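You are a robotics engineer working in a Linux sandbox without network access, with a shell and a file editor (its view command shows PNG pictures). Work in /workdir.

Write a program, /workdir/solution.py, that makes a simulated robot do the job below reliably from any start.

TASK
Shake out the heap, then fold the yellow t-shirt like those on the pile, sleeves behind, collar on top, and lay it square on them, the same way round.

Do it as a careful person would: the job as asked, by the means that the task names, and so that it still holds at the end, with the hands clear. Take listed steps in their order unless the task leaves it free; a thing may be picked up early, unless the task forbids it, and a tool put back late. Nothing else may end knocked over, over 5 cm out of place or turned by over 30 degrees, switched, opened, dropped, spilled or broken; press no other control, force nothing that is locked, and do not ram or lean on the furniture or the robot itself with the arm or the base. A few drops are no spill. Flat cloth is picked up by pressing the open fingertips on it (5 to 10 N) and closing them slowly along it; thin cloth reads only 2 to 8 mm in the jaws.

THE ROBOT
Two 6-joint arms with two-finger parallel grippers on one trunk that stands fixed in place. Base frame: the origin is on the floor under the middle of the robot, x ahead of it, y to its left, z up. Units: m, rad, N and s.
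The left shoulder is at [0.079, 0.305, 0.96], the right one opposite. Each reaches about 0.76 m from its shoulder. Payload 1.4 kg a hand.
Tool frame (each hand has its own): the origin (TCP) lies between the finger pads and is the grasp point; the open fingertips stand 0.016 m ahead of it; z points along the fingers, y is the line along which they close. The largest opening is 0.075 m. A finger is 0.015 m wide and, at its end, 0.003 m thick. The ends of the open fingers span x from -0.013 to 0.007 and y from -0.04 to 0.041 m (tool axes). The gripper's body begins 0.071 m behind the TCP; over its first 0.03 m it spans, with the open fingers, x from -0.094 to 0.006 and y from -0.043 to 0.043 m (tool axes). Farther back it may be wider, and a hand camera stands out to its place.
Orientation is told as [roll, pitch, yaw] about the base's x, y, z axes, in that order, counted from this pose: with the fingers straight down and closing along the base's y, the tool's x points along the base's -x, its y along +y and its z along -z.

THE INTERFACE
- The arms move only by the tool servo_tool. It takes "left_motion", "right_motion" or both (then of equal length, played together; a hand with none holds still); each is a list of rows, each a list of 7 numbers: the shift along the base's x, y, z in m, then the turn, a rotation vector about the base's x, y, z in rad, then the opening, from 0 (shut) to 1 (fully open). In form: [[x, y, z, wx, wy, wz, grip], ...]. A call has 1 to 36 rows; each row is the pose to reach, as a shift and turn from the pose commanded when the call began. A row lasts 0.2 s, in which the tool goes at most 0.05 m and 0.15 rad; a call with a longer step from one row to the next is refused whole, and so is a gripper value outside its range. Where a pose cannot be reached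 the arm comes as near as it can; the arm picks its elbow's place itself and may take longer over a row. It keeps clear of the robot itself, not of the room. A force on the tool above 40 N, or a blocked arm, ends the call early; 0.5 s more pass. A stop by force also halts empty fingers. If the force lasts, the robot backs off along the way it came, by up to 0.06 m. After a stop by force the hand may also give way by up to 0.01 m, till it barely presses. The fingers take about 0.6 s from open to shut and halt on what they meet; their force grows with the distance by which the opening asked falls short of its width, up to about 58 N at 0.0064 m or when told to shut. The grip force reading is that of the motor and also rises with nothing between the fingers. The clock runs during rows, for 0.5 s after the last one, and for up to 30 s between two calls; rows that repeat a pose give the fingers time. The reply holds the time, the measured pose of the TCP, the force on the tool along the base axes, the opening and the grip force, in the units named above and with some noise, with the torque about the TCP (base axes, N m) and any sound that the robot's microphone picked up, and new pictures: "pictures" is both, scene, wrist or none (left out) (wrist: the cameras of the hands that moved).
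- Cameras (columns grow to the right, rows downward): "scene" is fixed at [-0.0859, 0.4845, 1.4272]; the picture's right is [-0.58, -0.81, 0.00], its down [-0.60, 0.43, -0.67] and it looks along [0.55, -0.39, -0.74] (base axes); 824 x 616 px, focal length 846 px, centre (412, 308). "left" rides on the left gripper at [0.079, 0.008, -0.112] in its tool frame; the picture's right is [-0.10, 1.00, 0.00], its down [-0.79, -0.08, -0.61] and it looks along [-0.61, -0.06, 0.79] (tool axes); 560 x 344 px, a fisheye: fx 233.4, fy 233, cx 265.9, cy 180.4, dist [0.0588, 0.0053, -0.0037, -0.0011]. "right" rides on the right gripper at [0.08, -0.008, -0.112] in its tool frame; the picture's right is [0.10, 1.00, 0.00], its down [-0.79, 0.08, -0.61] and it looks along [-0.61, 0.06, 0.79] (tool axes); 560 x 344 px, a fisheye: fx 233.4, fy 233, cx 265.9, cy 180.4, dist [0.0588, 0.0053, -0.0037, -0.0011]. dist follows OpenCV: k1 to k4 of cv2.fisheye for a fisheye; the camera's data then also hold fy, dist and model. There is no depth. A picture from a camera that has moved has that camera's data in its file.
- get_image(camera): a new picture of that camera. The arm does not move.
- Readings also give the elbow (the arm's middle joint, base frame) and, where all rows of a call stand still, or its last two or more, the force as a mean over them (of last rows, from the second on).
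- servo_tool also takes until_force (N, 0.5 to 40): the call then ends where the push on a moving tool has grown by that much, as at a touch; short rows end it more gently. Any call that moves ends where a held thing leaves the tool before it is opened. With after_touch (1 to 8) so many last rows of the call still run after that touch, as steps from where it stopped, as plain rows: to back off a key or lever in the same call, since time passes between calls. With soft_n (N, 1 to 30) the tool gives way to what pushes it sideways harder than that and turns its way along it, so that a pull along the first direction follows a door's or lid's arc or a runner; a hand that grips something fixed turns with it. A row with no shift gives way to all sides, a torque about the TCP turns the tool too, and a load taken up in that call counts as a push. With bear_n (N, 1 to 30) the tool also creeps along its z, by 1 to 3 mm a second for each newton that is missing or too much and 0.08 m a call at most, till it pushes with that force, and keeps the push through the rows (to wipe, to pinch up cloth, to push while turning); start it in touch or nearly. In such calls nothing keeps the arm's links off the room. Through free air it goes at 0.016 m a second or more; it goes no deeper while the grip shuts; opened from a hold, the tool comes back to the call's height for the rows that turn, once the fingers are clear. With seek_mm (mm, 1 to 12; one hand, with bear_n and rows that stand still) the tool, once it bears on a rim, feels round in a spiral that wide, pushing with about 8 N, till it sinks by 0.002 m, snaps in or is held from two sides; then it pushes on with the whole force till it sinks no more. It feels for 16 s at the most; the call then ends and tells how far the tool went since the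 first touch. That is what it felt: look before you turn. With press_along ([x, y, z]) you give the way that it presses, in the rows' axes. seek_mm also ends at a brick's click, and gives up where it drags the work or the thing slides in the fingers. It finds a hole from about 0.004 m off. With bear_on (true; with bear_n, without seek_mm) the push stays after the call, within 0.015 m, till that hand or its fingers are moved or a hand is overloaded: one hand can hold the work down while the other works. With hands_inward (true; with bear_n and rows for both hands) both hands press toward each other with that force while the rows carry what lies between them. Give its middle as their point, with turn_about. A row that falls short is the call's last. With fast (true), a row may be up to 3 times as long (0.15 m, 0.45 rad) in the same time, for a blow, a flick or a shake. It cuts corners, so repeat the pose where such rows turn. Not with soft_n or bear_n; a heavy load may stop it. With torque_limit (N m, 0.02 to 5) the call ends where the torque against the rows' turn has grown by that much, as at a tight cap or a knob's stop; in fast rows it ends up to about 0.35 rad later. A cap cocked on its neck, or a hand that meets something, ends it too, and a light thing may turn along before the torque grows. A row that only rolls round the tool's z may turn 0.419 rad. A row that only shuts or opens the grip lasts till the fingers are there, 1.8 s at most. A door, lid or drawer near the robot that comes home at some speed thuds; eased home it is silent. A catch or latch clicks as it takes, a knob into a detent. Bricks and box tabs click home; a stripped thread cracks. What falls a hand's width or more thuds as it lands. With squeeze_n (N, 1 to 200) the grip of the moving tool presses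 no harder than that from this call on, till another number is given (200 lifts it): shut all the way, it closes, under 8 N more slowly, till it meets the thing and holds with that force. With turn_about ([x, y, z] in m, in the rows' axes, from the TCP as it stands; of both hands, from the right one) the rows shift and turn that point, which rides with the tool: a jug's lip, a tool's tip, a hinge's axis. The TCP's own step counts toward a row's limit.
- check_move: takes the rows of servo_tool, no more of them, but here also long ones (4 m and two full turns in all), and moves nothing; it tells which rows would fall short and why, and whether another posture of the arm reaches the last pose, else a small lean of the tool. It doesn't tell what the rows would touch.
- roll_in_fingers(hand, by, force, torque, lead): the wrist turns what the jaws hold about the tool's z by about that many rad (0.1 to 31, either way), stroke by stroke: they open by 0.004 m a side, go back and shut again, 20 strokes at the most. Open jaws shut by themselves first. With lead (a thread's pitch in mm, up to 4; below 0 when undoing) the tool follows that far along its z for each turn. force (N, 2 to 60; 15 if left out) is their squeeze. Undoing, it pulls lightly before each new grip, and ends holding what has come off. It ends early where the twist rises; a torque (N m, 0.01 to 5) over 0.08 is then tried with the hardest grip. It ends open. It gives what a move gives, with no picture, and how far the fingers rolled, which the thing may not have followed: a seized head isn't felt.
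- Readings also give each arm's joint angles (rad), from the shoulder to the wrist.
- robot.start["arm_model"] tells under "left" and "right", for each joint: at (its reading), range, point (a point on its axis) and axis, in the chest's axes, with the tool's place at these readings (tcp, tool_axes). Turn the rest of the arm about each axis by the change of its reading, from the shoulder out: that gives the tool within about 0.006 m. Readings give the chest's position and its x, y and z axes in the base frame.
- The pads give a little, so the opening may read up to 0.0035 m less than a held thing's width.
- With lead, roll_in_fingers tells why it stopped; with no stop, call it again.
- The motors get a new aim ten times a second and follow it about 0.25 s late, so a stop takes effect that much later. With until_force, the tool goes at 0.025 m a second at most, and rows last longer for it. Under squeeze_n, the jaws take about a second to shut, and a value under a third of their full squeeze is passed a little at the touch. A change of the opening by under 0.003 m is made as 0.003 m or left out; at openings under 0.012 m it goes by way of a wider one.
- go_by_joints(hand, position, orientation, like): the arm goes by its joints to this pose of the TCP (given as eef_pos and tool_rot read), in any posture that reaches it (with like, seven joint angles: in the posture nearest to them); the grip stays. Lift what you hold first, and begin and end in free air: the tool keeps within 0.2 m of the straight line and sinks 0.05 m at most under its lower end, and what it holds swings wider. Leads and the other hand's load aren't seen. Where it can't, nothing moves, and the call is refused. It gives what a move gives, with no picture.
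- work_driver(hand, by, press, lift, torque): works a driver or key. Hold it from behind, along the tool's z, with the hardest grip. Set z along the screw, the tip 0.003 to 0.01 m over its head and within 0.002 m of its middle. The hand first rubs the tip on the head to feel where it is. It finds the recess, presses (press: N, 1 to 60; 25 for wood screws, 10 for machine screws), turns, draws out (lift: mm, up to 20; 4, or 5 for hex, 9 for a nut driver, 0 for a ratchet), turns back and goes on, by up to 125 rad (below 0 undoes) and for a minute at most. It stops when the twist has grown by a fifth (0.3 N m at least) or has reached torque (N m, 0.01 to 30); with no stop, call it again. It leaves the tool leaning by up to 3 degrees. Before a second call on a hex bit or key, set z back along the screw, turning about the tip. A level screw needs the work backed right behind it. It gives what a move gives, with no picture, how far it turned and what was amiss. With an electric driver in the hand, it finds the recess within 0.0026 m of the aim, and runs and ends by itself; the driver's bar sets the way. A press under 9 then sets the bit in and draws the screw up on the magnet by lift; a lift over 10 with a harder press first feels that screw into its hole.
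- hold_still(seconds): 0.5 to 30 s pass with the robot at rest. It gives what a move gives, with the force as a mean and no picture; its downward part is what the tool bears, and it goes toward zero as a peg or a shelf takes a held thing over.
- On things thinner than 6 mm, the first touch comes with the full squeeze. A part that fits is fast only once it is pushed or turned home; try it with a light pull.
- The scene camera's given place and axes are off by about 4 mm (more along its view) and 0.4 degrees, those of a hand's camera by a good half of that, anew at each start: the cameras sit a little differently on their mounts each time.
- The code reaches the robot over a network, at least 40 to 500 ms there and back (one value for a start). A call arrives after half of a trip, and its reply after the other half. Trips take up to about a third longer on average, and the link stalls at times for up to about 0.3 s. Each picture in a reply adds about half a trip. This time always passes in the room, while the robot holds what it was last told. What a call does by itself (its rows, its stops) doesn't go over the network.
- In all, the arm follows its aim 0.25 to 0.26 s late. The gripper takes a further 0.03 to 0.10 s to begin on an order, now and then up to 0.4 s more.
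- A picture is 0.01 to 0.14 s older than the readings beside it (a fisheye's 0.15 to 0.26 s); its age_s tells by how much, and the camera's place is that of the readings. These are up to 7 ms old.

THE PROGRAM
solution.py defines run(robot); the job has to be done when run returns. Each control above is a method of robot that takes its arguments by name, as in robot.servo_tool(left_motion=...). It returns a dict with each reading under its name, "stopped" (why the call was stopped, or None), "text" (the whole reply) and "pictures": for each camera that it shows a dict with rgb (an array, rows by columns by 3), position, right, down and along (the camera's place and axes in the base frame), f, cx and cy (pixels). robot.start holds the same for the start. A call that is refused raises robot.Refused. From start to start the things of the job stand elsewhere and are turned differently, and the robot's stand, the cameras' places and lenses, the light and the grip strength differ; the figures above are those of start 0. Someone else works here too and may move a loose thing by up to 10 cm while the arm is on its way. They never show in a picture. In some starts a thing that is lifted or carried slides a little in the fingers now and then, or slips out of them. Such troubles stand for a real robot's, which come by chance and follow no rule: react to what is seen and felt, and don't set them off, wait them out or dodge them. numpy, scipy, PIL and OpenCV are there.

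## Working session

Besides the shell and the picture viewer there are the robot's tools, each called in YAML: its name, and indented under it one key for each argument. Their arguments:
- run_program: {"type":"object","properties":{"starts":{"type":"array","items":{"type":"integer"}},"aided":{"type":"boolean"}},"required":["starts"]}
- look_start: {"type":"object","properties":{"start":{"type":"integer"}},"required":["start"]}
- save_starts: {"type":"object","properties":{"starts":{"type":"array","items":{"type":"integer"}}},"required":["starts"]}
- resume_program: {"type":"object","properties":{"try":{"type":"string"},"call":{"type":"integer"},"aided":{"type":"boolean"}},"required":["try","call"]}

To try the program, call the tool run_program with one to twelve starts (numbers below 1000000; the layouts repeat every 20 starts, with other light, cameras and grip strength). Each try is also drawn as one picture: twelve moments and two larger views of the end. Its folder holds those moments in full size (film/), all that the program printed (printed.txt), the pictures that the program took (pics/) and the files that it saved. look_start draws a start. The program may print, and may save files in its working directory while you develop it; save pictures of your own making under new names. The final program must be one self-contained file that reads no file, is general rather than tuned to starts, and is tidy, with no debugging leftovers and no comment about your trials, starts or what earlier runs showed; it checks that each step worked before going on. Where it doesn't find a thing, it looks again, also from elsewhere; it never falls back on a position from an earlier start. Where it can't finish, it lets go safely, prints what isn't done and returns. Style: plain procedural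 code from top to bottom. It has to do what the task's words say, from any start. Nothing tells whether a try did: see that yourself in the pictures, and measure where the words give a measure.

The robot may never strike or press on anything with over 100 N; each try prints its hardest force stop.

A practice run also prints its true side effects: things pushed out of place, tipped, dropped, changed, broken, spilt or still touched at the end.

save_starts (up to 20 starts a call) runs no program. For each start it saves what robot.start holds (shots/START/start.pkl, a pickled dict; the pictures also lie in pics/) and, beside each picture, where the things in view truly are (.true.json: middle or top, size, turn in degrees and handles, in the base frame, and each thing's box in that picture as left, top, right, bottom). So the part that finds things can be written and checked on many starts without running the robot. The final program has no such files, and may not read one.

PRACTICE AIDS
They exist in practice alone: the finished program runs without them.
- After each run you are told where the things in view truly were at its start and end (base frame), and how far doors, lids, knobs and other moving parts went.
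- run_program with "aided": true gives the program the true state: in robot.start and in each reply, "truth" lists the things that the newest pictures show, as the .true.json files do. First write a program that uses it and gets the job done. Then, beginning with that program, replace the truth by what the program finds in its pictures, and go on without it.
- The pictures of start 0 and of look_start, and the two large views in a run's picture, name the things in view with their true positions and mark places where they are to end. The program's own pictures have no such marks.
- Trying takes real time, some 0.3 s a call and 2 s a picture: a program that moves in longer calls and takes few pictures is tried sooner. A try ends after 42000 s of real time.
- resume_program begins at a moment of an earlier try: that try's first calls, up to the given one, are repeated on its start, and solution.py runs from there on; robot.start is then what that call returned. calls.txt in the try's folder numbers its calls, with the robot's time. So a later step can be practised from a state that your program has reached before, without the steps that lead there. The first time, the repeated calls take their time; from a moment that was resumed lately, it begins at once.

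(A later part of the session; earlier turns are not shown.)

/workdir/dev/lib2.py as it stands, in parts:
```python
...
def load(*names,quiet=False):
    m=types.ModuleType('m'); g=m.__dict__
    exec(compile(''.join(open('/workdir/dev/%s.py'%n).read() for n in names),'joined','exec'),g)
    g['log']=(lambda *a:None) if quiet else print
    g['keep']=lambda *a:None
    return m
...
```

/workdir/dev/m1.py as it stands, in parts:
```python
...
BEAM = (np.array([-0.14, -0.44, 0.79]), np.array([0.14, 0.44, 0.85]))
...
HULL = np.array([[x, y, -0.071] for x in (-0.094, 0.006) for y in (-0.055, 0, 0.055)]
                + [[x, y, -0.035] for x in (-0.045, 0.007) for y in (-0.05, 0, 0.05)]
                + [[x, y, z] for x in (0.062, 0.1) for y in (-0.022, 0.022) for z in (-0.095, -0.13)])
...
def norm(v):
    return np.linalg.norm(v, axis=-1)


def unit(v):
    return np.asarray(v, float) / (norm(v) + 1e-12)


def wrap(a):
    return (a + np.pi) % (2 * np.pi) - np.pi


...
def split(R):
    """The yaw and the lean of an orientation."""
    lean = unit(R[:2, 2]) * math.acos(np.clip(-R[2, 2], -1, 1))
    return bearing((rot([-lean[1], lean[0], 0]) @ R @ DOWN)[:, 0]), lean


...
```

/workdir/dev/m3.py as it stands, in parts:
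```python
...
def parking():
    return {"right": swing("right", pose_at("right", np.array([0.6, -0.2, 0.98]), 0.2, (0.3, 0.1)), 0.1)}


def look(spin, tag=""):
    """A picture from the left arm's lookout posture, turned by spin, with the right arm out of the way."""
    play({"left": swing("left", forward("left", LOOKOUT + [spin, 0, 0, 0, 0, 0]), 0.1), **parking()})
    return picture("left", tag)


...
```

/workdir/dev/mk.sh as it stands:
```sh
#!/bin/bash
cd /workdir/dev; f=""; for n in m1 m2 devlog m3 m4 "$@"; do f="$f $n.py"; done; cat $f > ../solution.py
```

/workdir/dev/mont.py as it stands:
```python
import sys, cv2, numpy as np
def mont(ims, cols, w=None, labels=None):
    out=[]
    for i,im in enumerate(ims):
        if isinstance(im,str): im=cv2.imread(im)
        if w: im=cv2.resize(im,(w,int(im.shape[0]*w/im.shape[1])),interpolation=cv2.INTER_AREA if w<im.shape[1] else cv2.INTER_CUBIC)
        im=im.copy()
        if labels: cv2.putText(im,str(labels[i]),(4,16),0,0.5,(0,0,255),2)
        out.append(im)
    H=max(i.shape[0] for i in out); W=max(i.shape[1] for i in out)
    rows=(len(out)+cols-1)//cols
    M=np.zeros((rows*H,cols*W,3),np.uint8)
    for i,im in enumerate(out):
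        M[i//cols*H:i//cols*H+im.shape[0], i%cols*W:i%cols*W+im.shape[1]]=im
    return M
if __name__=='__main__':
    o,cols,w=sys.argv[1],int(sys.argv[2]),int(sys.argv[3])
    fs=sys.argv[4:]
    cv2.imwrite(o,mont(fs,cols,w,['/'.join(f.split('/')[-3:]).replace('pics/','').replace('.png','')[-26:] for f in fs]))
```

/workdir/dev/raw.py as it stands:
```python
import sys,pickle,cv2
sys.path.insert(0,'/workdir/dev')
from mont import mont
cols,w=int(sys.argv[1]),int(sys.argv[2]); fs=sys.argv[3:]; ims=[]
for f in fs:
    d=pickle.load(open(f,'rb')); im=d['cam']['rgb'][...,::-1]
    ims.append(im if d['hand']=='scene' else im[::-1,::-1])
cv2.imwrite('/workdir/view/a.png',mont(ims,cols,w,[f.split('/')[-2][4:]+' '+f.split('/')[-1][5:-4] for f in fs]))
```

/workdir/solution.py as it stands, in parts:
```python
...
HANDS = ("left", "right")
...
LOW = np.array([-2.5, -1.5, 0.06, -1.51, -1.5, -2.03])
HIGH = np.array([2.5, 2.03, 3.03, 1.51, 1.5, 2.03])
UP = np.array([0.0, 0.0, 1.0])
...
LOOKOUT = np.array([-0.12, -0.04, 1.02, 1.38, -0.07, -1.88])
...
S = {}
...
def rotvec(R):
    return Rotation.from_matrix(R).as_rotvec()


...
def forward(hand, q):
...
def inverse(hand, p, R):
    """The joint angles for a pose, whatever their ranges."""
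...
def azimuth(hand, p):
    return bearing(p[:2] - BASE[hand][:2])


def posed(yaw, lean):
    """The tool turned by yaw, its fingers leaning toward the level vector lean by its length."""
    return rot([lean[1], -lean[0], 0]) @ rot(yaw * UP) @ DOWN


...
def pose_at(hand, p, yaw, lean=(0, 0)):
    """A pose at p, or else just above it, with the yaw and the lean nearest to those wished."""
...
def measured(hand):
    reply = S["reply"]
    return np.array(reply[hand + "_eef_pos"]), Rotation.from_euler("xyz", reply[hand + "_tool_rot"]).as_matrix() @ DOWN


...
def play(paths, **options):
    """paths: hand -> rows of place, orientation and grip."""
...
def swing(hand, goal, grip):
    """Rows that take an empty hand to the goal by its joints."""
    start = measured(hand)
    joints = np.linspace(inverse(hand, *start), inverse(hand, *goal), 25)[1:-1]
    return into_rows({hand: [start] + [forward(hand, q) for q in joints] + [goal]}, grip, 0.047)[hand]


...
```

```bash
cd /workdir; sed -n 40,106p dev/act2.py; grep -h -A6 "PINCH" runs/013_start10/log.txt | cut -c1-200 | head -24
```

```text
    for dz in np.arange(0, 0.2, 0.015):
        for e in LEANS:
            R = posed(yaw, np.add(lean, e))
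            if allowed(hand, at(xy, z + dz), R, slack=0.01):
                return at(xy, z + dz), R
    raise ValueError((hand, xy))


def holds(hand):
    return S["grip"][hand] == 0 and 0.0012 < S["reply"][hand + "_opening"] < 0.03


def pinch(view, grasps, opening=0.04, bite=0.022, z=TABLE_Z, press=5, lean=0.0, doubt=0.01, both_ways=True, dip=0.04):
    """grasps: hand -> (a point on the cloth's edge, the way into the cloth). Gives each hand's correction of the view."""
    g = opening / OPEN
    middle = np.mean([v[0] for v in grasps.values()], axis=0)
    shifts = {h: np.zeros(2) for h in grasps}

    def pose_for(h):
        edge, way = grasps[h]
        return stance(h, edge + shifts[h] + (bite - opening / 2) * way, bearing(way) + np.pi / 2, z, lean=lean * unit(middle - edge), both_ways=both_ways)

    rows = {}
    for h in grasps:
        pose = pose_for(h)
        high = lifted(h, pose, 0.11)
        rows[h] = swing(h, S["pose"][h], high, g) + line(high, lifted(h, pose, 0.06), g, 0.03)
        log("PINCH", h, grasps[h], split(pose[1]))
    play(rows)
    for h, (edge, way) in grasps.items():
        shifts[h] = shift_of(view, picture(h, "hover"), edge)
        learn(view, edge, shifts[h], doubt if h == "left" else 2 * doubt)
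        log("shift", h, shifts[h], np.linalg.solve(S["weight"], S["evidence"]))
    empty = list(grasps)
    for attempt in range(3):
        rows = {}
        for h in empty:
            p, R = pose_for(h)
            axis = at(unit(R[:2, 1]) * np.sign(R[:2, 1] @ grasps[h][1]), 0)
            R1 = rot(dip * np.cross(axis, UP)) @ R
            near = p + 0.016 * (R - R1)[:, 2] + 0.008 * UP
            rows[h] = line(S["pose"][h], (near, R1), g, n=3) + [(near, R1, g)] * 4
            rows[h] += [(near + opening / 2 * axis * min(1, f + 0.25), R1, g * (1 - f)) for f in (0.25, 0.5, 0.75, 1)]
        play(rows, bear_n=press)
        for h in empty:
            snap(h, "shut")
        empty = [h for h in empty if not holds(h)]
        if not empty:
            return shifts
        log("EMPTY", empty)
        play({h: line(S["pose"][h], lifted(h, S["pose"][h], 0.04), g, n=3) for h in empty})
        bite, press = bite + 0.008, press + 2
    raise ValueError("no grip")


def release(hands, away=(0, 0), opening=0.035):
    rows, g = {}, opening / OPEN
    for h in hands:
        p, R = S["pose"][h]
        yaw, lean = split(R)
        q = p - 0.025 * R[:, 2] + at(away, 0)
        out = end_pose(h, q[:2], yaw, q[2], lean)
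        up = end_pose(h, q[:2], yaw, q[2] + 0.08, split(out[1])[1])
        rows[h] = [(p + k * 0.001 * UP, R, g) for k in (1, 2, 3)] + line((p + 0.003 * UP, R), out, g, 0.02) + line(out, up, g)
    play(rows)


PINCH left (array([0.346, 0.47 ]), array([-0.324, -0.946])) (-0.3296244074207415, array([ 0., -0.]))
  t=203.1 (5.8s real) left to [0.343 0.469 0.816] err [-0.001 -0.001  0.   ] [-0.003 -0.006  0.009] F [-0.1, -1.9, 2.6] open 0.0399 0.0   
SNAP hover left [[0.216, 0.175, 0.742], [0.32, 0.479, 0.752], [0.618, 0.407, 0.741], [0.523, 0.088, 0.741]] [0.662, 0.19, 0.742] 0.94 0.768
shift left [ 0.002 -0.002] [-0.006 -0.031  0.014]
  t=207.3 (32.3s real) left to [0.339 0.449 0.764] err [ 0.001  0.004 -0.008] [ 0.02  -0.001 -0.005] F [3.6, 1.2, 8.7] open 0.0023 30.9   
SNAP shut left [[0.215, 0.176, 0.742], [0.321, 0.467, 0.749], [0.618, 0.408, 0.741], [0.523, 0.088, 0.741]] [0.662, 0.19, 0.742] 0.94 0.768
  t=209.2 (23.4s real) left to [0.305 0.352 0.769] err [ 0.001 -0.005 -0.003] [-0.029  0.002 -0.003] F [0.8, 1.2, 1.4] open 0.0019 30.8   
--
PINCH left (array([0.593, 0.409]), array([-0.324, -0.946])) (-0.3296244074207416, array([ 0.237, -0.081]))
  t=220.8 (7.4s real) left to [0.591 0.408 0.817] err [-0.001  0.     0.   ] [0.006 0.006 0.011] F [6.5, 2.0, 0.1] open 0.0403 0.1   
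SNAP hover left [[0.215, 0.176, 0.742], [0.286, 0.349, 0.752], [0.59, 0.406, 0.741], [0.523, 0.088, 0.741]] [0.661, 0.191, 0.742] 0.83 0.77
shift left [0.004 0.006] [-0.003 -0.034  0.016]
  t=225.7 (42.6s real) left to [0.589 0.396 0.765] err [ 0.007  0.001 -0.01 ] [ 0.006 -0.015 -0.006] F [2.0, 1.6, 7.5] open 0.0023 24.8   
SNAP shut left [[0.215, 0.176, 0.742], [0.286, 0.349, 0.752], [0.586, 0.403, 0.74], [0.523, 0.088, 0.741]] [0.661, 0.192, 0.743] 0.83 0.769
  t=228.0 (26.8s real) left to [0.551 0.251 0.769] err [ 0.    -0.002 -0.004] [-0.017  0.002  0.01 ] F [0.1, 0.3, 2.2] open 0.0023 24.8   
--
PINCH left (array([0.244, 0.171]), array([0.324, 0.946])) (-0.3296244074207416, array([-0.189,  0.065]))
  t=242.0 (7.1s real) left to [0.241 0.174 0.818] err [0.    0.    0.002] [0.01  0.001 0.009] F [0.4, 0.2, 2.5] open 0.0403 0.0   
SNAP hover left [[0.214, 0.175, 0.742], [0.286, 0.344, 0.752], [0.52, 0.213, 0.748], [0.523, 0.088, 0.741]] [0.66, 0.19, 0.742] 0.75 0.769
shift left [-0.006  0.006] [-0.    -0.031  0.013]
  t=246.9 (46.4s real) left to [0.241 0.198 0.767] err [-0.006  0.005 -0.005] [ 0.019  0.024 -0.008] F [0.1, 0.2, 8.4] open 0.003 27.0   
SNAP shut left [[0.212, 0.199, 0.742], [0.286, 0.345, 0.752], [0.518, 0.214, 0.748], [0.513, 0.088, 0.741]] [0.656, 0.185, 0.742] 0.73 0.769
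  t=249.0 (23.8s real) left to [0.262 0.297 0.776] err [ 0.004 -0.004 -0.005] [-0.006 -0.021  0.023] F [-3.4, -2.4, 2.2] open 0.003 25.8   
--
```

```bash
cd /workdir; grep -h "near the robot\|can't take\|stretched" runs/016_start*/log.txt | grep "^  t=" | sed -e 's/F \[[^]]*\]//; s/; the commanded.*//' | cut -c1-260 | awk '{k=$3 $5 $6; if (!(k in s)) print; s[k]=1}' | head -40; grep -B8 -m1 "stopped in row 5" runs/016_start10/log.txt | cut -c1-200; grep -m1 PINCH runs/016_start2/log.txt
```

```text
  t=36.3 (4s) right to [0.417 0.084 0.817] err [ 0.139 -0.162  0.104] [-0.117 -0.2    0.058]  open 0.04  ["row 4 (row 4: the arm can't take that pose from this posture; short by 0.012 m and 0.017 rad)"] 
  t=22.6 (33s) left to [0.42 0.6  1.34] err [0.004 0.    0.   ] [-0.001  0.001 -0.   ]  open 0.0023  ["row 3 (row 3: the arm can't take that pose from this posture; short by 0.005 m and 0.0 rad)"] 
  t=112.9 (4s) right to [0.429 0.068 0.817] err [ 0.144 -0.202  0.128] [-0.12  -0.192  0.154]  open 0.0403  ["row 3 (row 3: the arm can't take that pose from this posture; short by 0.022 m and 0.035 rad)"] 
  t=163.9 (52s) left to [0.727 0.294 1.23 ] err [ 0.003 -0.001 -0.005] [ 0.002  0.007 -0.007]  open 0.0019  ['row 7 (row 7: the arm is stretched; short by 0.005 m and 0.0 rad)'] 
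  t=169.4 (17s) left to [0.28  0.457 0.899] err [ 0.034 -0.008 -0.115] [ 0.008 -0.005 -0.001]  open 0.035 stopped in row 5 (right hand): the arm was blocked (arm near the robot's body)
  t=169.4 (17s) right to [0.212 0.19  0.887] err [ 0.017 -0.006 -0.11 ] [-0.101  0.006 -0.008]  open 0.0353 stopped in row 5 (right hand): the arm was blocked (arm near the robot's body)
  t=200.6 (17s) left to [0.284 0.454 0.894] err [ 0.036 -0.008 -0.115] [ 0.007 -0.005 -0.   ]  open 0.0353 stopped in row 5 (right hand): the arm was blocked (arm near the robot's body)
  t=200.6 (17s) right to [0.207 0.19  0.887] err [ 0.017 -0.008 -0.113] [-0.104 -0.058 -0.008]  open 0.0353 stopped in row 5 (right hand): the arm was blocked (arm near the robot's body)
  t=231.8 (16s) left to [0.287 0.46  0.891] err [ 0.031 -0.009 -0.112] [ 0.007 -0.002 -0.   ]  open 0.035 stopped in row 5 (right hand): the arm was blocked (arm near the robot's body)
  t=231.8 (16s) right to [0.209 0.191 0.889] err [ 0.018 -0.007 -0.108] [-0.095  0.005 -0.01 ]  open 0.035 stopped in row 5 (right hand): the arm was blocked (arm near the robot's body)
  t=139.9 (5s) right to [0.545 0.028 0.816] err [ 0.034 -0.043  0.071] [-0.111 -0.018 -0.031]  open 0.0403  ["row 6 (row 6: the arm can't take that pose from this posture; short by 0.026 m and 0.087 rad)"] 
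  t=7.7 (9s) left to [0.186 0.388 0.82 ] err [0.017 0.001 0.055] [ 0.047 -0.02   0.034]  open 0.0399 stopped in row 14 (left hand): the arm was blocked (arm near the robot's body)
  t=14.8 (8s) left to [0.185 0.388 0.82 ] err [0.041 0.004 0.068] [ 0.125 -0.053  0.089]  open 0.0399 stopped in row 13 (left hand): the arm was blocked (arm near the robot's body)
  t=29.0 (10s) left to [0.185 0.39  0.82 ] err [0.035 0.005 0.065] [ 0.102 -0.039  0.075]  open 0.0401 stopped in row 13 (left hand): the arm was blocked (arm near the robot's body)
  t=42.8 (9s) left to [0.186 0.389 0.819] err [0.033 0.001 0.07 ] [ 0.089 -0.046  0.082]  open 0.0403 stopped in row 13 (left hand): the arm was blocked (arm near the robot's body)
  t=56.8 (9s) left to [0.184 0.389 0.819] err [0.045 0.005 0.074] [ 0.105 -0.066  0.11 ]  open 0.0395 stopped in row 13 (left hand): the arm was blocked (arm near the robot's body)
  t=63.8 (9s) left to [0.185 0.389 0.819] err [0.03  0.004 0.063] [ 0.076 -0.04   0.072]  open 0.0399 stopped in row 13 (left hand): the arm was blocked (arm near the robot's body)
  t=91.8 (8s) left to [0.186 0.39  0.82 ] err [0.036 0.005 0.066] [ 0.103 -0.04   0.076]  open 0.0397 stopped in row 13 (left hand): the arm was blocked (arm near the robot's body)
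  t=261.2 (9s) left to [0.564 0.486 0.766] err [0.01  0.012 0.008] [ 0.024 -0.009 -0.043]  open 0.0401  ["row 3 (row 3: the arm can't take that pose from this posture; short by 0.015 m and 0.052 rad)"] 
  t=264.8 (11s) left to [0.557 0.481 0.766] err [0.012 0.01  0.007] [-0.007 -0.019 -0.019]  open 0.0401  ["row 3 (row 3: the arm can't take that pose from this posture; short by 0.016 m and 0.035 rad)"] 
  t=103.6 (4s) right to [0.423 0.072 0.817] err [ 0.169 -0.217  0.149] [-0.129 -0.281  0.187]  open 0.0394  ["row 3 (row 3: the arm can't take that pose from this posture; short by 0.044 m and 0.087 rad)"] 
  t=108.7 (25s) left to [0.525 0.47  0.765] err [ 0.026 -0.003 -0.012] [-0.029 -0.011  0.02 ]  open 0.0397  ["row 20 (row 20: the arm can't take that pose from this posture; short by 0.0 m and 0.0 rad)"] 
  t=136.3 (4s) right to [0.25  0.209 0.817] err [ 0.285 -0.264  0.131] [-0.045 -0.457  0.516]  open 0.0399  ["row 4 (row 4: the arm can't take that pose from this posture; short by 0.011 m and 0.017 rad)"] 
  t=171.5 (4s) right to [0.417 0.068 0.817] err [ 0.165 -0.212  0.162] [-0.013 -0.309  0.204]  open 0.04 stopped in row 4 (right hand): the force on the tool passed its limit at 40 N (the readings are from after the stop)
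  t=203.5 (3s) right to [0.425 0.064 0.817] err [ 0.162 -0.201  0.155] [-0.057 -0.323  0.246]  open 0.0399 stopped in row 4 (right hand): the force on the tool passed its limit at 43 N (the readings are from after the stop)
  t=80.2 (22s) left to [0.644 0.43  0.764] err [ 0.012  0.007 -0.005] [-0.004  0.032  0.029]  open 0.0399  ['row 3 (row 3: the arm is stretched; short by 0.007 m and 0.017 rad)'] 
  t=83.1 (28s) left to [0.637 0.426 0.765] err [0.017 0.013 0.009] [ 0.026 -0.004  0.024]  open 0.0399  ['row 2 (row 2: the arm is stretched; short by 0.004 m and 0.0 rad)'] 
  t=96.6 (3s) left to [0.575 0.151 0.767] err [ 0.011  0.002 -0.003] [ 0.035  0.005 -0.025]  open 0.0399  ["row 3 (row 3: the arm can't take that pose from this posture; short by 0.01 m and 0.035 rad)"] 
  t=99.5 (3s) left to [0.567 0.152 0.765] err [ 0.009  0.    -0.01 ] [-0.012  0.025 -0.018]  open 0.0399  ["row 3 (row 3: the arm can't take that pose from this posture; short by 0.007 m and 0.035 rad)"] 
  t=102.4 (12s) left to [0.559 0.152 0.765] err [ 0.01   0.    -0.012] [-0.008  0.027 -0.001]  open 0.0399  ["row 3 (row 3: the arm can't take that pose from this posture; short by 0.007 m and 0.017 rad)"] 
  t=123.9 (4s) left to [0.575 0.152 0.766] err [ 0.013  0.009 -0.004] [ 0.025  0.01  -0.009]  open 0.0399  ["row 3 (row 3: the arm can't take that pose from this posture; short by 0.01 m and 0.035 rad)"] 
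  t=130.0 (12s) left to [0.559 0.154 0.764] err [ 0.012 -0.    -0.009] [-0.033  0.02  -0.008]  open 0.0399  ["row 3 (row 3: the arm can't take that pose from this posture; short by 0.007 m and 0.035 rad)"] 
  t=156.3 (99s) right to [0.285 0.188 0.765] err [ 0.001  0.003 -0.001] [ 0.008 -0.008 -0.003] F [1.6, 4.4, 8.2] open 0.0034   
  t=159.9 (49s) left to [0.727 0.294 1.23 ] err [-0.    -0.002 -0.014] [-0.006  0.018 -0.003] F [5.3, -1.3, 2.7] open 0.0019   
  t=159.9 (49s) right to [0.633 0.036 1.23 ] err [-0.001 -0.    -0.007] [-0.008  0.008 -0.002] F [-9.5, -5.1, -6.0] open 0.0034   
  t=163.9 (52s) left to [0.727 0.294 1.23 ] err [ 0.003 -0.001 -0.005] [ 0.002  0.007 -0.007] F [5.0, -0.9, 0.6] open 0.0019  ['row 7 (row 7: the arm is stretched; short by 0.005 m and 0.0 rad)'] 
  t=163.9 (52s) right to [0.633 0.036 1.23 ] err [-0.002 -0.    -0.001] [-0.001 -0.003  0.005] F [3.8, 2.5, 1.9] open 0.0034   
SNAP 23 hang scene [[0.639, 0.04, 1.208], [0.717, 0.306, 1.285], [0.797, 0.365, 0.955], [0.627, 0.067, 0.903]] [0.725, 0.225, 0.87] 0.13 1.29
  t=167.8 (50s) left to [0.322 0.444 0.768] err [-0.007  0.001  0.012] [ 0.006 -0.02   0.023] F [-1.9, -4.5, 2.7] open 0.0019   
  t=167.8 (50s) right to [0.228 0.186 0.768] err [0.007 0.002 0.004] [ 0.02 -0.02  0.  ] F [-3.4, -11.2, 2.4] open 0.0034   
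  t=169.4 (17s) left to [0.28  0.457 0.899] err [ 0.034 -0.008 -0.115] [ 0.008 -0.005 -0.001] F [-1.7, 0.0, 1.9] open 0.035 stopped in row 5 (right hand): the arm was blocked (arm near the robot's bod
PINCH left (array([0.186, 0.392]), array([ 0.764, -0.646])) (0.8690890083874594, array([-0.29 , -0.344]))
```

```bash
cd /workdir; grep -n "S\[\"pose\"\]" -B3 -A3 dev/motion.py | sed -n 1,70p; grep -n "check_move" -r dev | head
```

```text
72-
73-def carry_path(hand, points, R_end, count, floor=TABLE_Z):
74-    """Poses through the points that lean outward as far as the arm needs."""
75:    p0, R0 = S["pose"][hand]
76-    (y0, l0), (y1, l1) = split(R0), split(R_end)
77-    y0 = azimuth(hand, p0) + wrap(y0 - azimuth(hand, p0))
78-    y1 = azimuth(hand, points[-1]) + wrap(y1 - azimuth(hand, points[-1]))
--
120-
121-def carry_rows(plans, step=0.047):
122-    """plans: hand -> (points, last orientation); all hands pass their n-th points together."""
123:    legs = [np.linalg.norm(np.diff([S["pose"][h][0]] + list(v[0]), axis=0), axis=1) for h, v in plans.items()]
124-    count = np.maximum(np.ceil(np.max(legs, axis=0) / 0.012).astype(int), 2)
125-    return into_rows({h: carry_path(h, v[0], v[1], count) for h, v in plans.items()}, step)
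126-
--
133-    """Empty hands go by their joints to the poses."""
134-    rows = {}
135-    for h, b in goals.items():
136:        rows[h] = swing(h, S["pose"][h], b, grip)
137-    return play(rows, **options)
138-
139-
```

```bash
cd /workdir; sed -n 1,75p runs/016_start10/log.txt | grep "^  t=" | cut -c1-140 | sed -e 's/F \[[^]]*\]//'
```

```text
  t=3.4 (8s) left to [0.407 0.204 1.251] err [-0.001 -0.002 -0.001] [ 0.003  0.    -0.005]  open 0.0084   
  t=3.4 (8s) right to [ 0.6  -0.2   0.98] err [-0.022  0.027 -0.001] [0.093 0.083 0.075]  open 0.0072   
  t=7.5 (10s) left to [0.201 0.422 0.819] err [0.    0.003 0.001] [ 0.001 -0.001  0.013]  open 0.0403   
  t=15.5 (298s) left to [0.227 0.387 0.767] err [-0.006 -0.002 -0.005] [-0.01   0.02  -0.014]  open 0.0023   
  t=19.3 (95s) left to [0.42 0.6  1.34] err [ 0.004  0.    -0.006] [-0.01  -0.004 -0.019]  open 0.0019   
  t=23.1 (79s) left to [0.42 0.6  1.34] err [-0.004  0.001  0.   ] [-0.005  0.005  0.004]  open 0.0019   
  t=27.7 (76s) left to [0.42  0.07  0.768] err [0.004 0.003 0.006] [ 0.02  -0.021 -0.017]  open 0.0019   
  t=30.0 (28s) left to [0.422 0.04  0.893] err [ 0.002 -0.005 -0.006] [-0.004  0.008  0.006]  open 0.035   
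  t=33.7 (8s) left to [0.407 0.204 1.251] err [-0.001  0.004  0.   ] [ 0.007 -0.006  0.003]  open 0.008   
  t=33.7 (8s) right to [ 0.6  -0.2   0.98] err [-0.02   0.022 -0.003] [0.083 0.081 0.073]  open 0.0065   
  t=37.9 (7s) left to [0.356 0.509 0.817] err [ 0.001 -0.002  0.003] [-0.002  0.     0.005]  open 0.0399   
  t=37.9 (7s) right to [0.42  0.063 0.817] err [ 0.043 -0.05   0.006] [-0.176 -0.206 -0.059]  open 0.0403   
  t=46.2 (141s) left to [0.369 0.499 0.765] err [-0.004  0.003 -0.007] [ 0.014  0.016 -0.008]  open 0.0023   
  t=46.2 (141s) right to [0.427 0.087 0.765] err [ 0.005 -0.001 -0.005] [-0.007 -0.007 -0.   ]  open 0.0   
  t=47.8 (21s) right to [0.432 0.087 0.8  ] err [-0.003 -0.001 -0.01 ] [-0.011  0.006 -0.002]  open 0.0399   
  t=55.4 (183s) right to [0.424 0.095 0.765] err [ 0.005  0.003 -0.004] [ 0.011 -0.003  0.005]  open 0.0027   
  t=58.4 (54s) left to [0.313 0.499 1.21 ] err [ 0.003 -0.005 -0.006] [-0.024 -0.005  0.001]  open 0.0027   
  t=58.4 (54s) right to [0.207 0.101 1.21 ] err [-0.003  0.001 -0.008] [0.    0.001 0.004]  open 0.0023   
  t=61.5 (43s) left to [0.313 0.499 1.21 ] err [-0.001 -0.     0.006] [ 0.004  0.001 -0.   ]  open 0.0027   
  t=61.5 (43s) right to [0.207 0.101 1.21 ] err [ 0.001  0.003 -0.001] [ 0.001  0.001 -0.001]  open 0.0023   
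  t=65.0 (51s) left to [0.653 0.409 0.768] err [-0.002  0.001 -0.005] [ 0.     0.008 -0.012]  open 0.0023   
  t=65.0 (51s) right to [0.547 0.011 0.768] err [ 0.001 -0.004  0.003] [ 0.006  0.003 -0.007]  open 0.0023   
  t=67.5 (25s) left to [0.646 0.401 0.882] err [ 0.004  0.    -0.002] [ 0.005 -0.014  0.006]  open 0.0353   
  t=67.5 (25s) right to [ 0.555 -0.016  0.89 ] err [-0.001 -0.001 -0.002] [-0.011  0.004  0.005]  open 0.0353   
  t=71.0 (8s) left to [0.407 0.204 1.251] err [ 0.001 -0.002  0.003] [ 0.003 -0.006 -0.002]  open 0.0068   
  t=71.0 (8s) right to [ 0.6  -0.2   0.98] err [-0.024  0.03  -0.007] [0.087 0.095 0.095]  open 0.0057   
  t=75.8 (11s) left to [0.667 0.418 0.817] err [-0.002  0.002  0.001] [-0.    -0.001  0.009]  open 0.0399   
  t=75.8 (11s) right to [0.371 0.262 0.817] err [ 0.025 -0.027  0.009] [ 0.021 -0.113 -0.104]  open 0.0395   
  t=78.9 (6s) left to [0.637 0.431 0.937] err [-0.     0.002 -0.006] [ 0.001  0.01  -0.008]  open 0.035   
  t=78.9 (6s) right to [0.37  0.208 0.943] err [-0.001 -0.003 -0.003] [-0.005 -0.002  0.002]  open 0.0346   
  t=83.0 (9s) left to [0.407 0.204 1.251] err [-0.    -0.001  0.005] [ 0.005  0.002 -0.   ]  open 0.008   
  t=83.0 (9s) right to [ 0.6  -0.2   0.98] err [-0.007  0.033  0.005] [0.104 0.016 0.079]  open 0.0065   
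```

```bash
cd /workdir; grep -n "def play" -A32 dev/base.py; grep -n "def measured" -A8 dev/base.py
```

```text
92:def play(paths, **options):
93-    """paths: hand -> list of (p, R, grip), one a row."""
94-    n = max(len(v) for v in paths.values())
95-    paths = {h: list(v) + [v[-1]] * (n - len(v)) for h, v in paths.items()}
96-    for i in range(0, n, 36):
97-        rows = {}
98-        for h, path in paths.items():
99-            p0, R0 = path[i - 1][:2] if i else S["pose"][h]
100-            rows[h + "_motion"] = [[*map(float, p - p0), *map(float, rotvec(R @ R0.T)), float(g)] for p, R, g in path[i:i + 36]]
101-        t0 = time.time()
102-        r = S["reply"] = S["robot"].servo_tool(**rows, **options)
103-        for h, path in paths.items():
104-            p, R, g = path[i:i + 36][-1]
105-            short = [v for k, v in r.items() if k.startswith(h + " hand")]
106-            S["grip"][h] = g
107-            m = S["pose"][h] = measured(h)
108-            log("  t=%.1f (%.1fs real)" % (r["t"], time.time() - t0), h, "to", p, "err", m[0] - p, rotvec(m[1] @ R.T), "F", r[h + "_force"], "open", r[h + "_opening"], r[h + "_finger_force"], r["stopped"] or "", short or "", r.get("sound", ""))
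109-        if r["stopped"]:
110-            break
111-    return r
112-
113-
114-def line(a, b, grip, step=0.04, turn=0.13, n=None):
115-    w = rotvec(b[1] @ a[1].T)
116-    n = n or max(1, math.ceil(np.linalg.norm(b[0] - a[0]) / step), math.ceil(np.linalg.norm(w) / turn))
117-    return [(a[0] + (b[0] - a[0]) * k / n, rot(w * k / n) @ a[1], grip) for k in range(1, n + 1)]
118-
119-
120-def swing(hand, a, b, grip, step=0.047, turn=0.14):
121-    qa, qb = inverse(hand, *a, loose=True), inverse(hand, *b, loose=True)
122-    if qa is None or qb is None:
123-        log("swing: no joints", hand, qa, qb)
124-        return line(a, b, grip)
80:def measured(hand):
81-    r = S["reply"]
82-    return np.array(r[hand + "_eef_pos"]), Rotation.from_euler("xyz", r[hand + "_tool_rot"]).as_matrix() @ DOWN
83-
84-
85-def begin(robot):
86-    S.update(robot=robot, reply=robot.start, pose={}, grip={}, weight=np.eye(3) / 0.05 ** 2, evidence=np.zeros(3))
87-    for hand in HANDS:
88-        S["pose"][hand] = measured(hand)
```

```bash
cd /workdir; ls runs/016_start11/ runs/016_start2 | grep -v after_None | tr '\n' ' ' | cut -c1-1500; python3 dev/raw.py 4 360 runs/016_start11/shot_00[5-9]* runs/016_start11/shot_01[4-7]* runs/016_start11/shot_02[0-2]*
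```

```text
runs/016_start11/: calls.txt film film.png log.txt pics printed.txt shot_002_007_left_hover.pkl shot_003_023_scene_hang.pkl shot_004_034_left_after_tip.pkl shot_005_039_left_hover.pkl shot_006_039_right_hover.pkl shot_007_047_right_empty.pkl shot_008_052_right_empty.pkl shot_009_057_right_empty.pkl shot_011_070_left_hover.pkl shot_012_086_scene_hang.pkl shot_013_097_left_after_tip.pkl shot_014_101_left_hover.pkl shot_015_101_right_hover.pkl shot_016_110_left_empty.pkl shot_017_110_right_empty.pkl shot_018_127_scene_hang.pkl shot_019_136_left_after_pair.pkl shot_020_139_left_hover.pkl shot_021_139_right_hover.pkl shot_022_149_right_empty.pkl shot_023_165_scene_hang.pkl solution.py  runs/016_start2: calls.txt film film.png log.txt pics printed.txt shot_020_135_left_hover.pkl shot_021_151_scene_hang.pkl shot_022_162_left_after_tip.pkl shot_023_167_left_hover.pkl shot_024_167_right_hover.pkl shot_025_182_scene_hang.pkl shot_026_193_left_after_pair.pkl shot_027_197_left_hover.pkl shot_028_197_right_hover.pkl shot_029_206_right_empty.pkl shot_030_211_right_empty.pkl shot_031_216_right_empty.pkl shot_033_227_left_hover.pkl shot_034_243_scene_hang.pkl shot_035_254_left_after_tip.pkl shot_036_258_left_hover.pkl shot_037_258_right_hover.pkl shot_038_261_left_empty.pkl shot_039_261_right_empty.pkl shot_040_264_left_empty.pkl shot_041_264_right_empty.pkl shot_042_281_scene_hang.pkl solution.py 
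```

View /workdir/view/a.png

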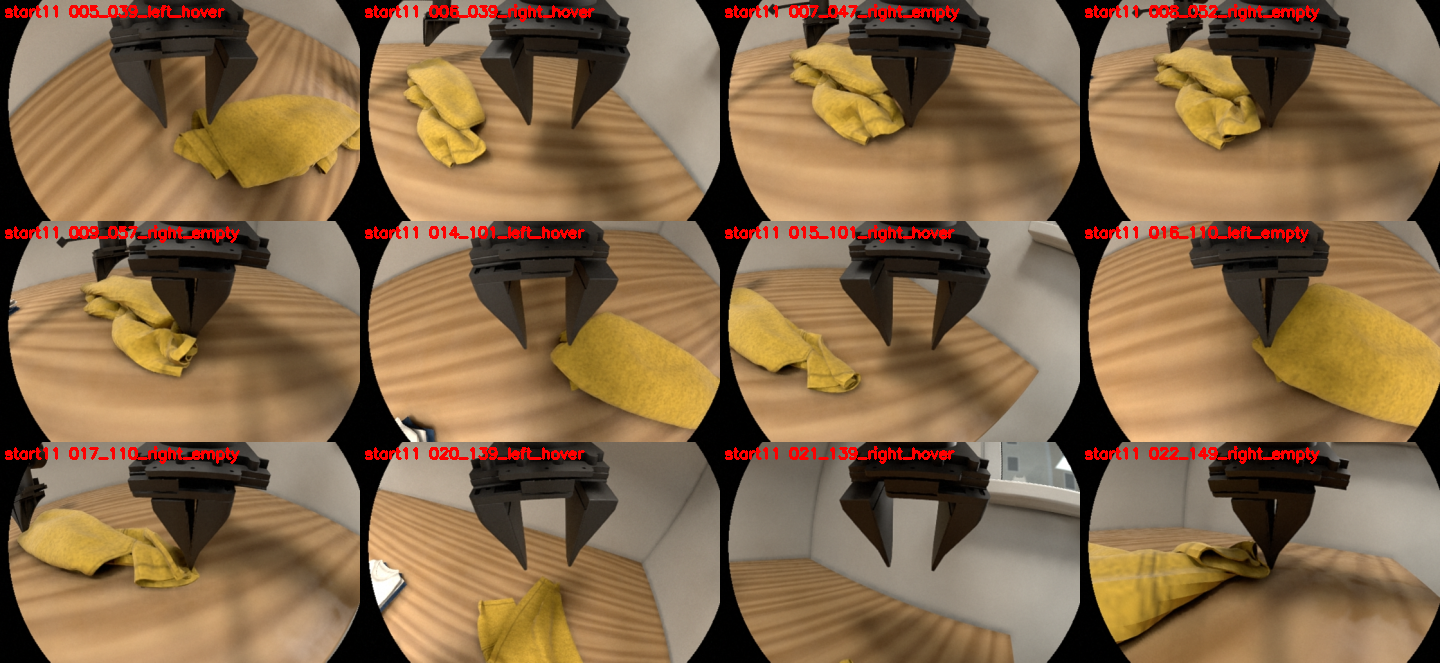

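```bash
cd /workdir; python3 - <<'E'
p='dev/m3.py'; s=open(p).read()
s=s.replace('np.array([0.6, -0.2, 0.98]), 0.2, (0.3, 0.1))','np.array([0.48, -0.12, 0.98]), 0.4, (0.25, 0.1))')
open(p,'w').write(s)
E
cat > dev/x_probe.py <<'E'


def run(robot):
    S.update(robot=robot, reply=robot.start, grip={h: 1.0 for h in HANDS}, pile=None, weight=np.eye(3) / 0.05 ** 2, evidence=np.zeros(3))
    seed = int(abs(robot.start["left_force"][0] * 1000 + robot.start["right_eef_pos"][0] * 1e5))
    rng = np.random.default_rng(seed)
    out = []
    look(0.0)
    for hand in HANDS:
        if hand == "left":
            play({"left": swing("left", pose_at("left", np.array([0.36, 0.42, 0.98]), 0.3), 0.5), "right": swing("right", pose_at("right", np.array([0.36, -0.2, 0.98]), 0.3), 0.5)})
        else:
            play({"left": swing("left", forward("left", LOOKOUT + [1.7, 0, 0, 0, 0, 0]), 0.5)})
            play({"right": swing("right", pose_at("right", np.array([0.36, 0.1, 0.95]), 0.9), 0.5)})
        p0, R0 = measured(hand)
        n = 0
        while n < 150:
            z = rng.choice([0.765, 0.765, 0.8, 0.84, 0.88])
            if hand == "left" and rng.random() < 0.4:
                a, d = np.array([rng.uniform(-0.1, 0.2), 0.66, z + 0.02]), np.array([0, -0.008, 0])
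            else:
                a, d = np.array([0.34, rng.uniform(0.1, 0.5) if hand == "left" else rng.uniform(0.05, 0.3), z]), np.array([-0.007, 0, 0])
            mid = a + 18 * d
            R = posed(azimuth(hand, mid) + rng.uniform(-1.8, 1.8), rng.uniform(-0.6, 0.6, 2))
            ok = lambda p: (lambda q: q[2] > 0.4 and np.all(q > LOW + 0.02) and np.all(q < HIGH - 0.02))(inverse(hand, p, R))
            ps = list(itertools.takewhile(ok, [a + k * d for k in range(32)]))
            if len(ps) < 20:
                continue
            n += 1
            qs = np.linspace(inverse(hand, p0, R0), inverse(hand, a + 0.08 * UP, R), 5)[1:-1]
            poses = [forward(hand, q) for q in qs] + [(p, R) for p in ps]
            g = rng.choice([0, 0.53])
            rows = [[*map(float, p - p0), *map(float, rotvec(Q @ R0.T)), float(g)] for p, Q in poses]
            try:
                r = robot.check_move(**{hand + "_motion": rows})
                out.append((hand, poses, g, {k: v for k, v in r.items() if k != "pictures"}))
            except robot.Refused as e:
                out.append((hand, poses, g, str(e)))
        pickle.dump(out, open("probe.pkl", "wb"))
E
dev/mk.sh x_probe; python3 -m py_compile solution.py
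```

```text
(no output)
```

run_program:
  starts: [0,1,2]
  aided: true

```text
start 0: the program ran to its end; ended at 74 s after 305 calls; force stops 0; side effects: none; picture: runs/017_start0/film.png
truly, at the start (base frame, m): yellow t-shirt middle [0.317, 0.342, 0.767], its own corners (two of the hem, then the upper outer ends) [[0.336, 0.289, 0.742], [0.386, 0.355, 0.742], [0.398, 0.397, 0.741], [0.277, 0.26, 0.741]], the middle of its top edge [0.285, 0.442, 0.749], 20% lying open; folded white t-shirt middle [0.078, 0.584, 0.771], turned -43.0 degrees; folded blue t-shirt middle [0.082, 0.595, 0.75], turned -46.0 degrees
truly, at the end (base frame, m): yellow t-shirt middle [0.317, 0.342, 0.767], its own corners (two of the hem, then the upper outer ends) [[0.336, 0.289, 0.742], [0.386, 0.355, 0.742], [0.398, 0.397, 0.741], [0.277, 0.26, 0.741]], the middle of its top edge [0.285, 0.442, 0.749], 20% lying open

start 1: the program ran to its end; ended at 64 s after 305 calls; force stops 0; side effects: none; picture: runs/017_start1/film.png
truly, at the start (base frame, m): yellow t-shirt middle [0.314, 0.372, 0.767], its own corners (two of the hem, then the upper outer ends) [[0.301, 0.428, 0.742], [0.244, 0.367, 0.742], [0.228, 0.327, 0.741], [0.363, 0.45, 0.741]], the middle of its top edge [0.335, 0.27, 0.749], 20% lying open; folded white t-shirt middle [0.046, 0.622, 0.771], turned -60.0 degrees; folded blue t-shirt middle [0.053, 0.629, 0.75], turned -62.0 degrees
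truly, at the end (base frame, m): yellow t-shirt middle [0.314, 0.372, 0.767], its own corners (two of the hem, then the upper outer ends) [[0.301, 0.428, 0.742], [0.244, 0.367, 0.742], [0.228, 0.327, 0.741], [0.363, 0.45, 0.741]], the middle of its top edge [0.335, 0.27, 0.749], 20% lying open

start 2: the program ran to its end; ended at 99 s after 305 calls; force stops 0; side effects: none; picture: runs/017_start2/film.png
truly, at the start (base frame, m): yellow t-shirt middle [0.328, 0.35, 0.767], its own corners (two of the hem, then the upper outer ends) [[0.383, 0.334, 0.742], [0.359, 0.414, 0.742], [0.332, 0.448, 0.741], [0.371, 0.269, 0.741]], the middle of its top edge [0.229, 0.383, 0.749], 20% lying open; folded white t-shirt middle [0.011, 0.572, 0.771], turned -47.0 degrees
truly, at the end (base frame, m): yellow t-shirt middle [0.328, 0.35, 0.767], its own corners (two of the hem, then the upper outer ends) [[0.383, 0.334, 0.742], [0.359, 0.414, 0.742], [0.332, 0.448, 0.741], [0.371, 0.269, 0.741]], the middle of its top edge [0.229, 0.383, 0.749], 20% lying open
```

```bash
cd /workdir; cut -c1-150 runs/017_start0/log.txt; python3 - <<'E'
import pickle
o=pickle.load(open('runs/017_start0/probe.pkl','rb'))
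for k in (0,1,2,160,161):
    r=o[k][3]
    print(r if isinstance(r,str) else (list(r.keys()), r['text'][:700]))
E
```

```text
  t=3.5 (7s) left to [0.407 0.204 1.251] err [-0.    -0.    -0.001] [-0.    -0.002 -0.001] F [-1.6, -0.3, -5.5] open 0.0081   
  t=3.5 (7s) right to [ 0.48 -0.12  0.98] err [-0.     0.002 -0.   ] [ 0.     0.    -0.005] F [-3.2, -1.4, 0.0] open 0.0081   
SNAP 1  left [[0.336, 0.289, 0.742], [0.386, 0.355, 0.742], [0.398, 0.397, 0.741], [0.277, 0.26, 0.741]] [0.285, 0.442, 0.749] 0.2 0.813
  t=7.3 (6s) left to [0.36 0.42 0.98] err [0.002 0.001 0.001] [ 0.001 -0.003  0.004] F [-4.5, -2.3, -1.0] open 0.0371   
  t=7.3 (6s) right to [ 0.36 -0.2   0.98] err [ 0.002 -0.001 -0.001] [-0.003  0.002  0.006] F [2.9, 1.8, 0.0] open 0.0371   
  t=42.0 (7s) left to [0.11  0.656 1.251] err [-0.003 -0.001 -0.001] [-0.003  0.004 -0.004] F [-0.5, 4.2, 5.7] open 0.0371   
  t=44.2 (4s) right to [0.36 0.1  0.95] err [-0.001 -0.     0.002] [ 0.005 -0.006  0.   ] F [-7.3, -9.8, -3.7] open 0.0371   
(['stopped', 'text', 'left hand would fall short', 'truth'], "left hand would fall short: row 24, 25, 26, 27, 28, 29, 30, 31, 32, 33, 34, 35 (row 24: the arm would meet the robot's body; short by 0.007 m and 0.0 rad; no clear posture reaches the last pose from here)")
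(['stopped', 'text', 'left hand would fall short', 'truth'], "left hand would fall short: row 30, 31, 32, 33, 34, 35 (row 30: the arm would meet the robot's body; short by 0.01 m and 0.0 rad; no clear posture reaches the last pose from here)")
(['stopped', 'text', 'left hand would fall short', 'truth'], "left hand would fall short: row 28, 29, 30, 31, 32, 33, 34, 35 (row 28: the arm would meet the robot's body; short by 0.009 m and 0.0 rad; no clear posture reaches the last pose from here; it does with the tool turned by [0.07, 0.244, 0.07] rad about the base axes)")
(['stopped', 'text', 'right hand would fall short', 'truth'], "right hand would fall short: row 10, 11, 12, 13, 14, 15, 16, 17, 18, 19, 20, 21, 22, 23, 24, 25, 26, 27, 28, 29, 30, 31, 32, 33, 34, 35 (row 10: the arm would meet the robot's body; short by 0.005 m and 0.0 rad; no clear posture reaches the last pose from here)")
(['stopped', 'text', 'right hand would fall short', 'truth'], "right hand would fall short: row 11, 12, 13, 14, 15, 16, 17, 18, 19, 20, 21, 22, 23, 24, 25, 26, 27, 28, 29, 30, 31, 32, 33, 34, 35 (row 11: the arm would meet the robot's body; short by 0.008 m and 0.0 rad; no clear posture reaches the last pose from here)")
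```

```bash
cd /workdir; cat > /tmp/t_body.py <<'E'
import sys,re; sys.path.insert(0,'/workdir/dev')
from lib2 import *
import collections
m=load('m1',quiet=True)
B=[];F=[];why=collections.Counter()
for s in (0,1,2):
  for hand,poses,g,r in pickle.load(open(f'/workdir/runs/017_start{s}/probe.pkl','rb')):
    if isinstance(r,str): why['refused']+=1; continue
    mm=re.search(r'\(row (\d+): ([^;]*); short by ([\d.]+) m and ([\d.]+) rad',r['text'])
    if not mm: why['clear']+=1; F.append((hand,*poses[-1],g)); continue
    k=int(mm[1])-1; why[mm[2],k<=3]+=1
    if 'body' in mm[2] and k>3:
        d=m.unit(poses[k-1][0]-poses[k][0]); B.append((hand,poses[k][0]+d*float(mm[3]),poses[k][1],g,s,d))
print(why); pickle.dump((B,F),open('/tmp/body.pkl','wb'))
def gap(p,R):
    h=p+m.HULL@R.T; return m.norm(np.maximum(np.maximum(m.BEAM[0]-h,h-m.BEAM[1]),0)).min()
G=np.array([gap(b[1],b[2]) for b in B]); print(np.quantile(G,[0,.05,.25,.5,.75,.95,1]))
for s in (0,1,2):
  for h in m.HANDS: print(s,h,np.quantile([g for g,b in zip(G,B) if b[4]==s and b[0]==h],[.05,.25,.5,.75,.95]))
for i in np.argsort(-G)[:15]:
    b=B[i]; print(b[0],b[1],'roll %.2f'%m.wrap(m.split(b[2])[0]-m.azimuth(b[0],b[1])),m.split(b[2])[1],b[3],'%.3f'%G[i],m.inverse(*b[:3]))
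E
python3 /tmp/t_body.py
```

```text
Counter({("the arm would meet the robot's body", False): 801, 'clear': 47, ('joint 4 at its end (1 is at the shoulder)', True): 41, ('the arm would meet the other arm', False): 8, ('joint 6 at its end (1 is at the shoulder)', True): 3})
[0.    0.    0.012 0.018 0.025 0.052 0.085]
0 left [0.    0.006 0.016 0.027 0.052]
0 right [0.005 0.014 0.02  0.024 0.046]
1 left [0.    0.006 0.016 0.032 0.063]
1 right [0.004 0.013 0.018 0.023 0.038]
2 left [0.    0.006 0.016 0.032 0.063]
2 right [0.004 0.014 0.018 0.024 0.042]
left [0.235 0.318 0.88 ] roll 0.40 [0.2   0.096] 0.0 0.085 [ 0.127 -0.359  2.505  0.785  0.07  -0.368]
left [0.234 0.318 0.88 ] roll 0.40 [0.2   0.096] 0.0 0.084 [ 0.128 -0.363  2.507  0.786  0.069 -0.368]
left [0.185 0.383 0.88 ] roll 0.20 [-0.113  0.108] 0.53 0.073 [ 0.504 -0.181  2.407  0.963  0.149 -0.286]
left [0.184 0.383 0.88 ] roll 0.20 [-0.113  0.108] 0.53 0.073 [ 0.506 -0.185  2.41   0.964  0.15  -0.283]
left [0.11 0.46 0.9 ] roll 0.08 [0.328 0.036] 0.53 0.071 [ 1.543 -0.251  2.384  0.962 -0.327  0.189]
left [0.11  0.458 0.9  ] roll 0.08 [0.328 0.036] 0.53 0.070 [ 1.543 -0.26   2.39   0.965 -0.327  0.189]
left [0.193 0.363 0.88 ] roll 0.09 [-0.089 -0.052] 0.53 0.070 [ 0.469 -0.124  2.375  0.993 -0.006 -0.062]
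left [0.192 0.363 0.88 ] roll 0.08 [-0.089 -0.052] 0.53 0.070 [ 0.471 -0.128  2.378  0.994 -0.006 -0.06 ]
left [0.226 0.328 0.84 ] roll 0.19 [-0.011  0.085] 0.53 0.069 [ 0.136 -0.064  2.477  0.727  0.086 -0.216]
left [0.154 0.134 0.88 ] roll 0.26 [-0.196 -0.074] 0.53 0.067 [-0.868  0.005  2.262  0.945 -0.197 -0.062]
left [0.126 0.422 0.9  ] roll 1.93 [0.135 0.239] 0.0 0.067 [ 1.569 -0.864  2.69   1.074 -0.134 -1.456]
left [0.126 0.42  0.9  ] roll 1.94 [0.135 0.239] 0.0 0.067 [ 1.568 -0.875  2.693  1.083 -0.134 -1.456]
left [0.147 0.134 0.88 ] roll 0.29 [-0.196 -0.074] 0.53 0.065 [-0.89  -0.013  2.281  0.941 -0.199 -0.085]
left [0.195 0.353 0.88 ] roll -0.05 [-0.034 -0.199] 0.53 0.065 [ 0.499 -0.114  2.377  1.005 -0.158  0.184]
right [0.155 0.076 0.88 ] roll -0.16 [-0.268  0.376] 0.0 0.063 [1.153 0.44  1.727 0.726 0.394 0.043]
```

```bash
cd /workdir; cat > /tmp/t_body2.py <<'E'
import sys,re; sys.path.insert(0,'/workdir/dev')
from lib2 import *
from scipy.optimize import least_squares
m=load('m1',quiet=True)
B,F=pickle.load(open('/tmp/body.pkl','rb'))
B=[b for b in B if b[4]<2 or b[0]=='right']
P=np.array([b[1] for b in B]); R=np.array([b[2] for b in B]); G=np.array([b[3] for b in B])
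def gaps(x,P,R,G):
    bx,by,z0,z1,cx,cr,cz=x[:7]; sp=x[7:].reshape(-1,4)
    pts=np.concatenate([sp[:,:3],sp[:,:3]*[1,-1,1]]); rad=np.r_[sp[:,3],sp[:,3]]
    pts=np.repeat(pts[None],len(P),0)
    n=len(sp); pts[:,0,1]+=G*0.0375; pts[:,n,1]-=G*0.0375
    W=P[:,None]+np.einsum('nij,nkj->nki',R,pts)
    d=np.maximum(np.array([-bx,-by,z0])-W,W-np.array([bx,by,z1])); a=m.norm(np.maximum(d,0))+np.minimum(d.max(-1),0)-rad
    c=np.hypot(W[...,0]-cx,np.abs(W[...,1])-0.3); c=np.hypot(c,np.maximum(W[...,2]-cz,0))-cr-rad
    return np.concatenate([a,c],1)
x0=np.array([0.14,0.44,0.79,0.85,0.06,0.05,1.0, 0,0.005,0,0.02, 0.08,0.0,-0.112,0.035, -0.07,0.03,-0.08,0.04, -0.015,0.03,-0.075,0.03, -0.044,0,-0.16,0.045, -0.02,0.02,-0.04,0.02])
rng=np.random.default_rng(0); best=None
for t in range(12):
    xs=x0+rng.normal(0,0.008,len(x0))*(t>0)
    r=least_squares(lambda x:np.r_[gaps(x,P,R,G).min(1),0.15*(x-x0)],xs,loss='soft_l1',f_scale=0.003)
    if best is None or r.cost<best.cost: best=r
x=best.x; g=gaps(x,P,R,G); print(x[:7]); print(x[7:].reshape(-1,4)); print(np.quantile(g.min(1),[0,.01,.05,.25,.5,.75,.95,.99,1])); print(np.bincount(g.argmin(1),minlength=24).reshape(4,6))
for i in np.argsort(-np.abs(g.min(1)))[:8]:
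    b=B[i]; print(b[0],b[1],'roll %.2f'%m.wrap(m.split(b[2])[0]-m.azimuth(b[0],b[1])),m.split(b[2])[1],b[3],'%.3f'%g[i].min(),m.inverse(*b[:3]))
E
python3 /tmp/t_body2.py
```

```text
[0.155 0.424 0.797 0.855 0.056 0.053 1.005]
[[-0.004 -0.01  -0.003  0.028]
 [ 0.096  0.    -0.121  0.016]
 [-0.077  0.026 -0.067  0.032]
 [-0.005  0.031 -0.057  0.025]
 [-0.048  0.    -0.143  0.038]
 [-0.032  0.024 -0.035  0.026]]
[-0.025 -0.013 -0.005 -0.002 -0.     0.002  0.006  0.014  0.022]
[[ 75  83 142  98  17  21]
 [ 78  42   8  64   1   5]
 [  0  18   1   0   2   0]
 [  0  18   0   0   1   0]]
left [-0.019  0.5    0.785] roll -1.31 [0.584 0.495] 0.53 -0.025 [ 2.345  0.181  2.618  0.411 -0.763  1.733]
left [0.045 0.513 0.785] roll 0.94 [0.568 0.433] 0.0 0.022 [ 2.238  0.382  2.583  0.191 -0.714 -0.342]
left [0.214 0.379 0.88 ] roll 0.95 [0.544 0.034] 0.0 0.018 [ 1.015 -0.577  2.73   0.651 -0.437 -0.489]
left [-0.098  0.477  0.785] roll 1.08 [-0.158 -0.018] 0.0 -0.018 [ 2.369  0.188  2.473  0.379  0.123 -1.   ]
left [0.02  0.467 0.785] roll -1.05 [ 0.576 -0.082] 0.0 -0.017 [ 2.026  0.338  2.392  0.764 -0.471  1.351]
left [-0.033  0.549  0.785] roll -0.64 [0.265 0.369] 0.0 -0.017 [ 2.072  0.236  2.438  0.26  -0.407  0.738]
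left [-0.002  0.49   0.82 ] roll -1.23 [0.55  0.393] 0.0 -0.016 [ 2.24  -0.034  2.598  0.616 -0.675  1.602]
left [-0.002  0.466  0.785] roll -0.13 [-0.27  -0.089] 0.0 0.015 [ 1.693  0.215  2.515  0.469  0.279 -0.116]
```

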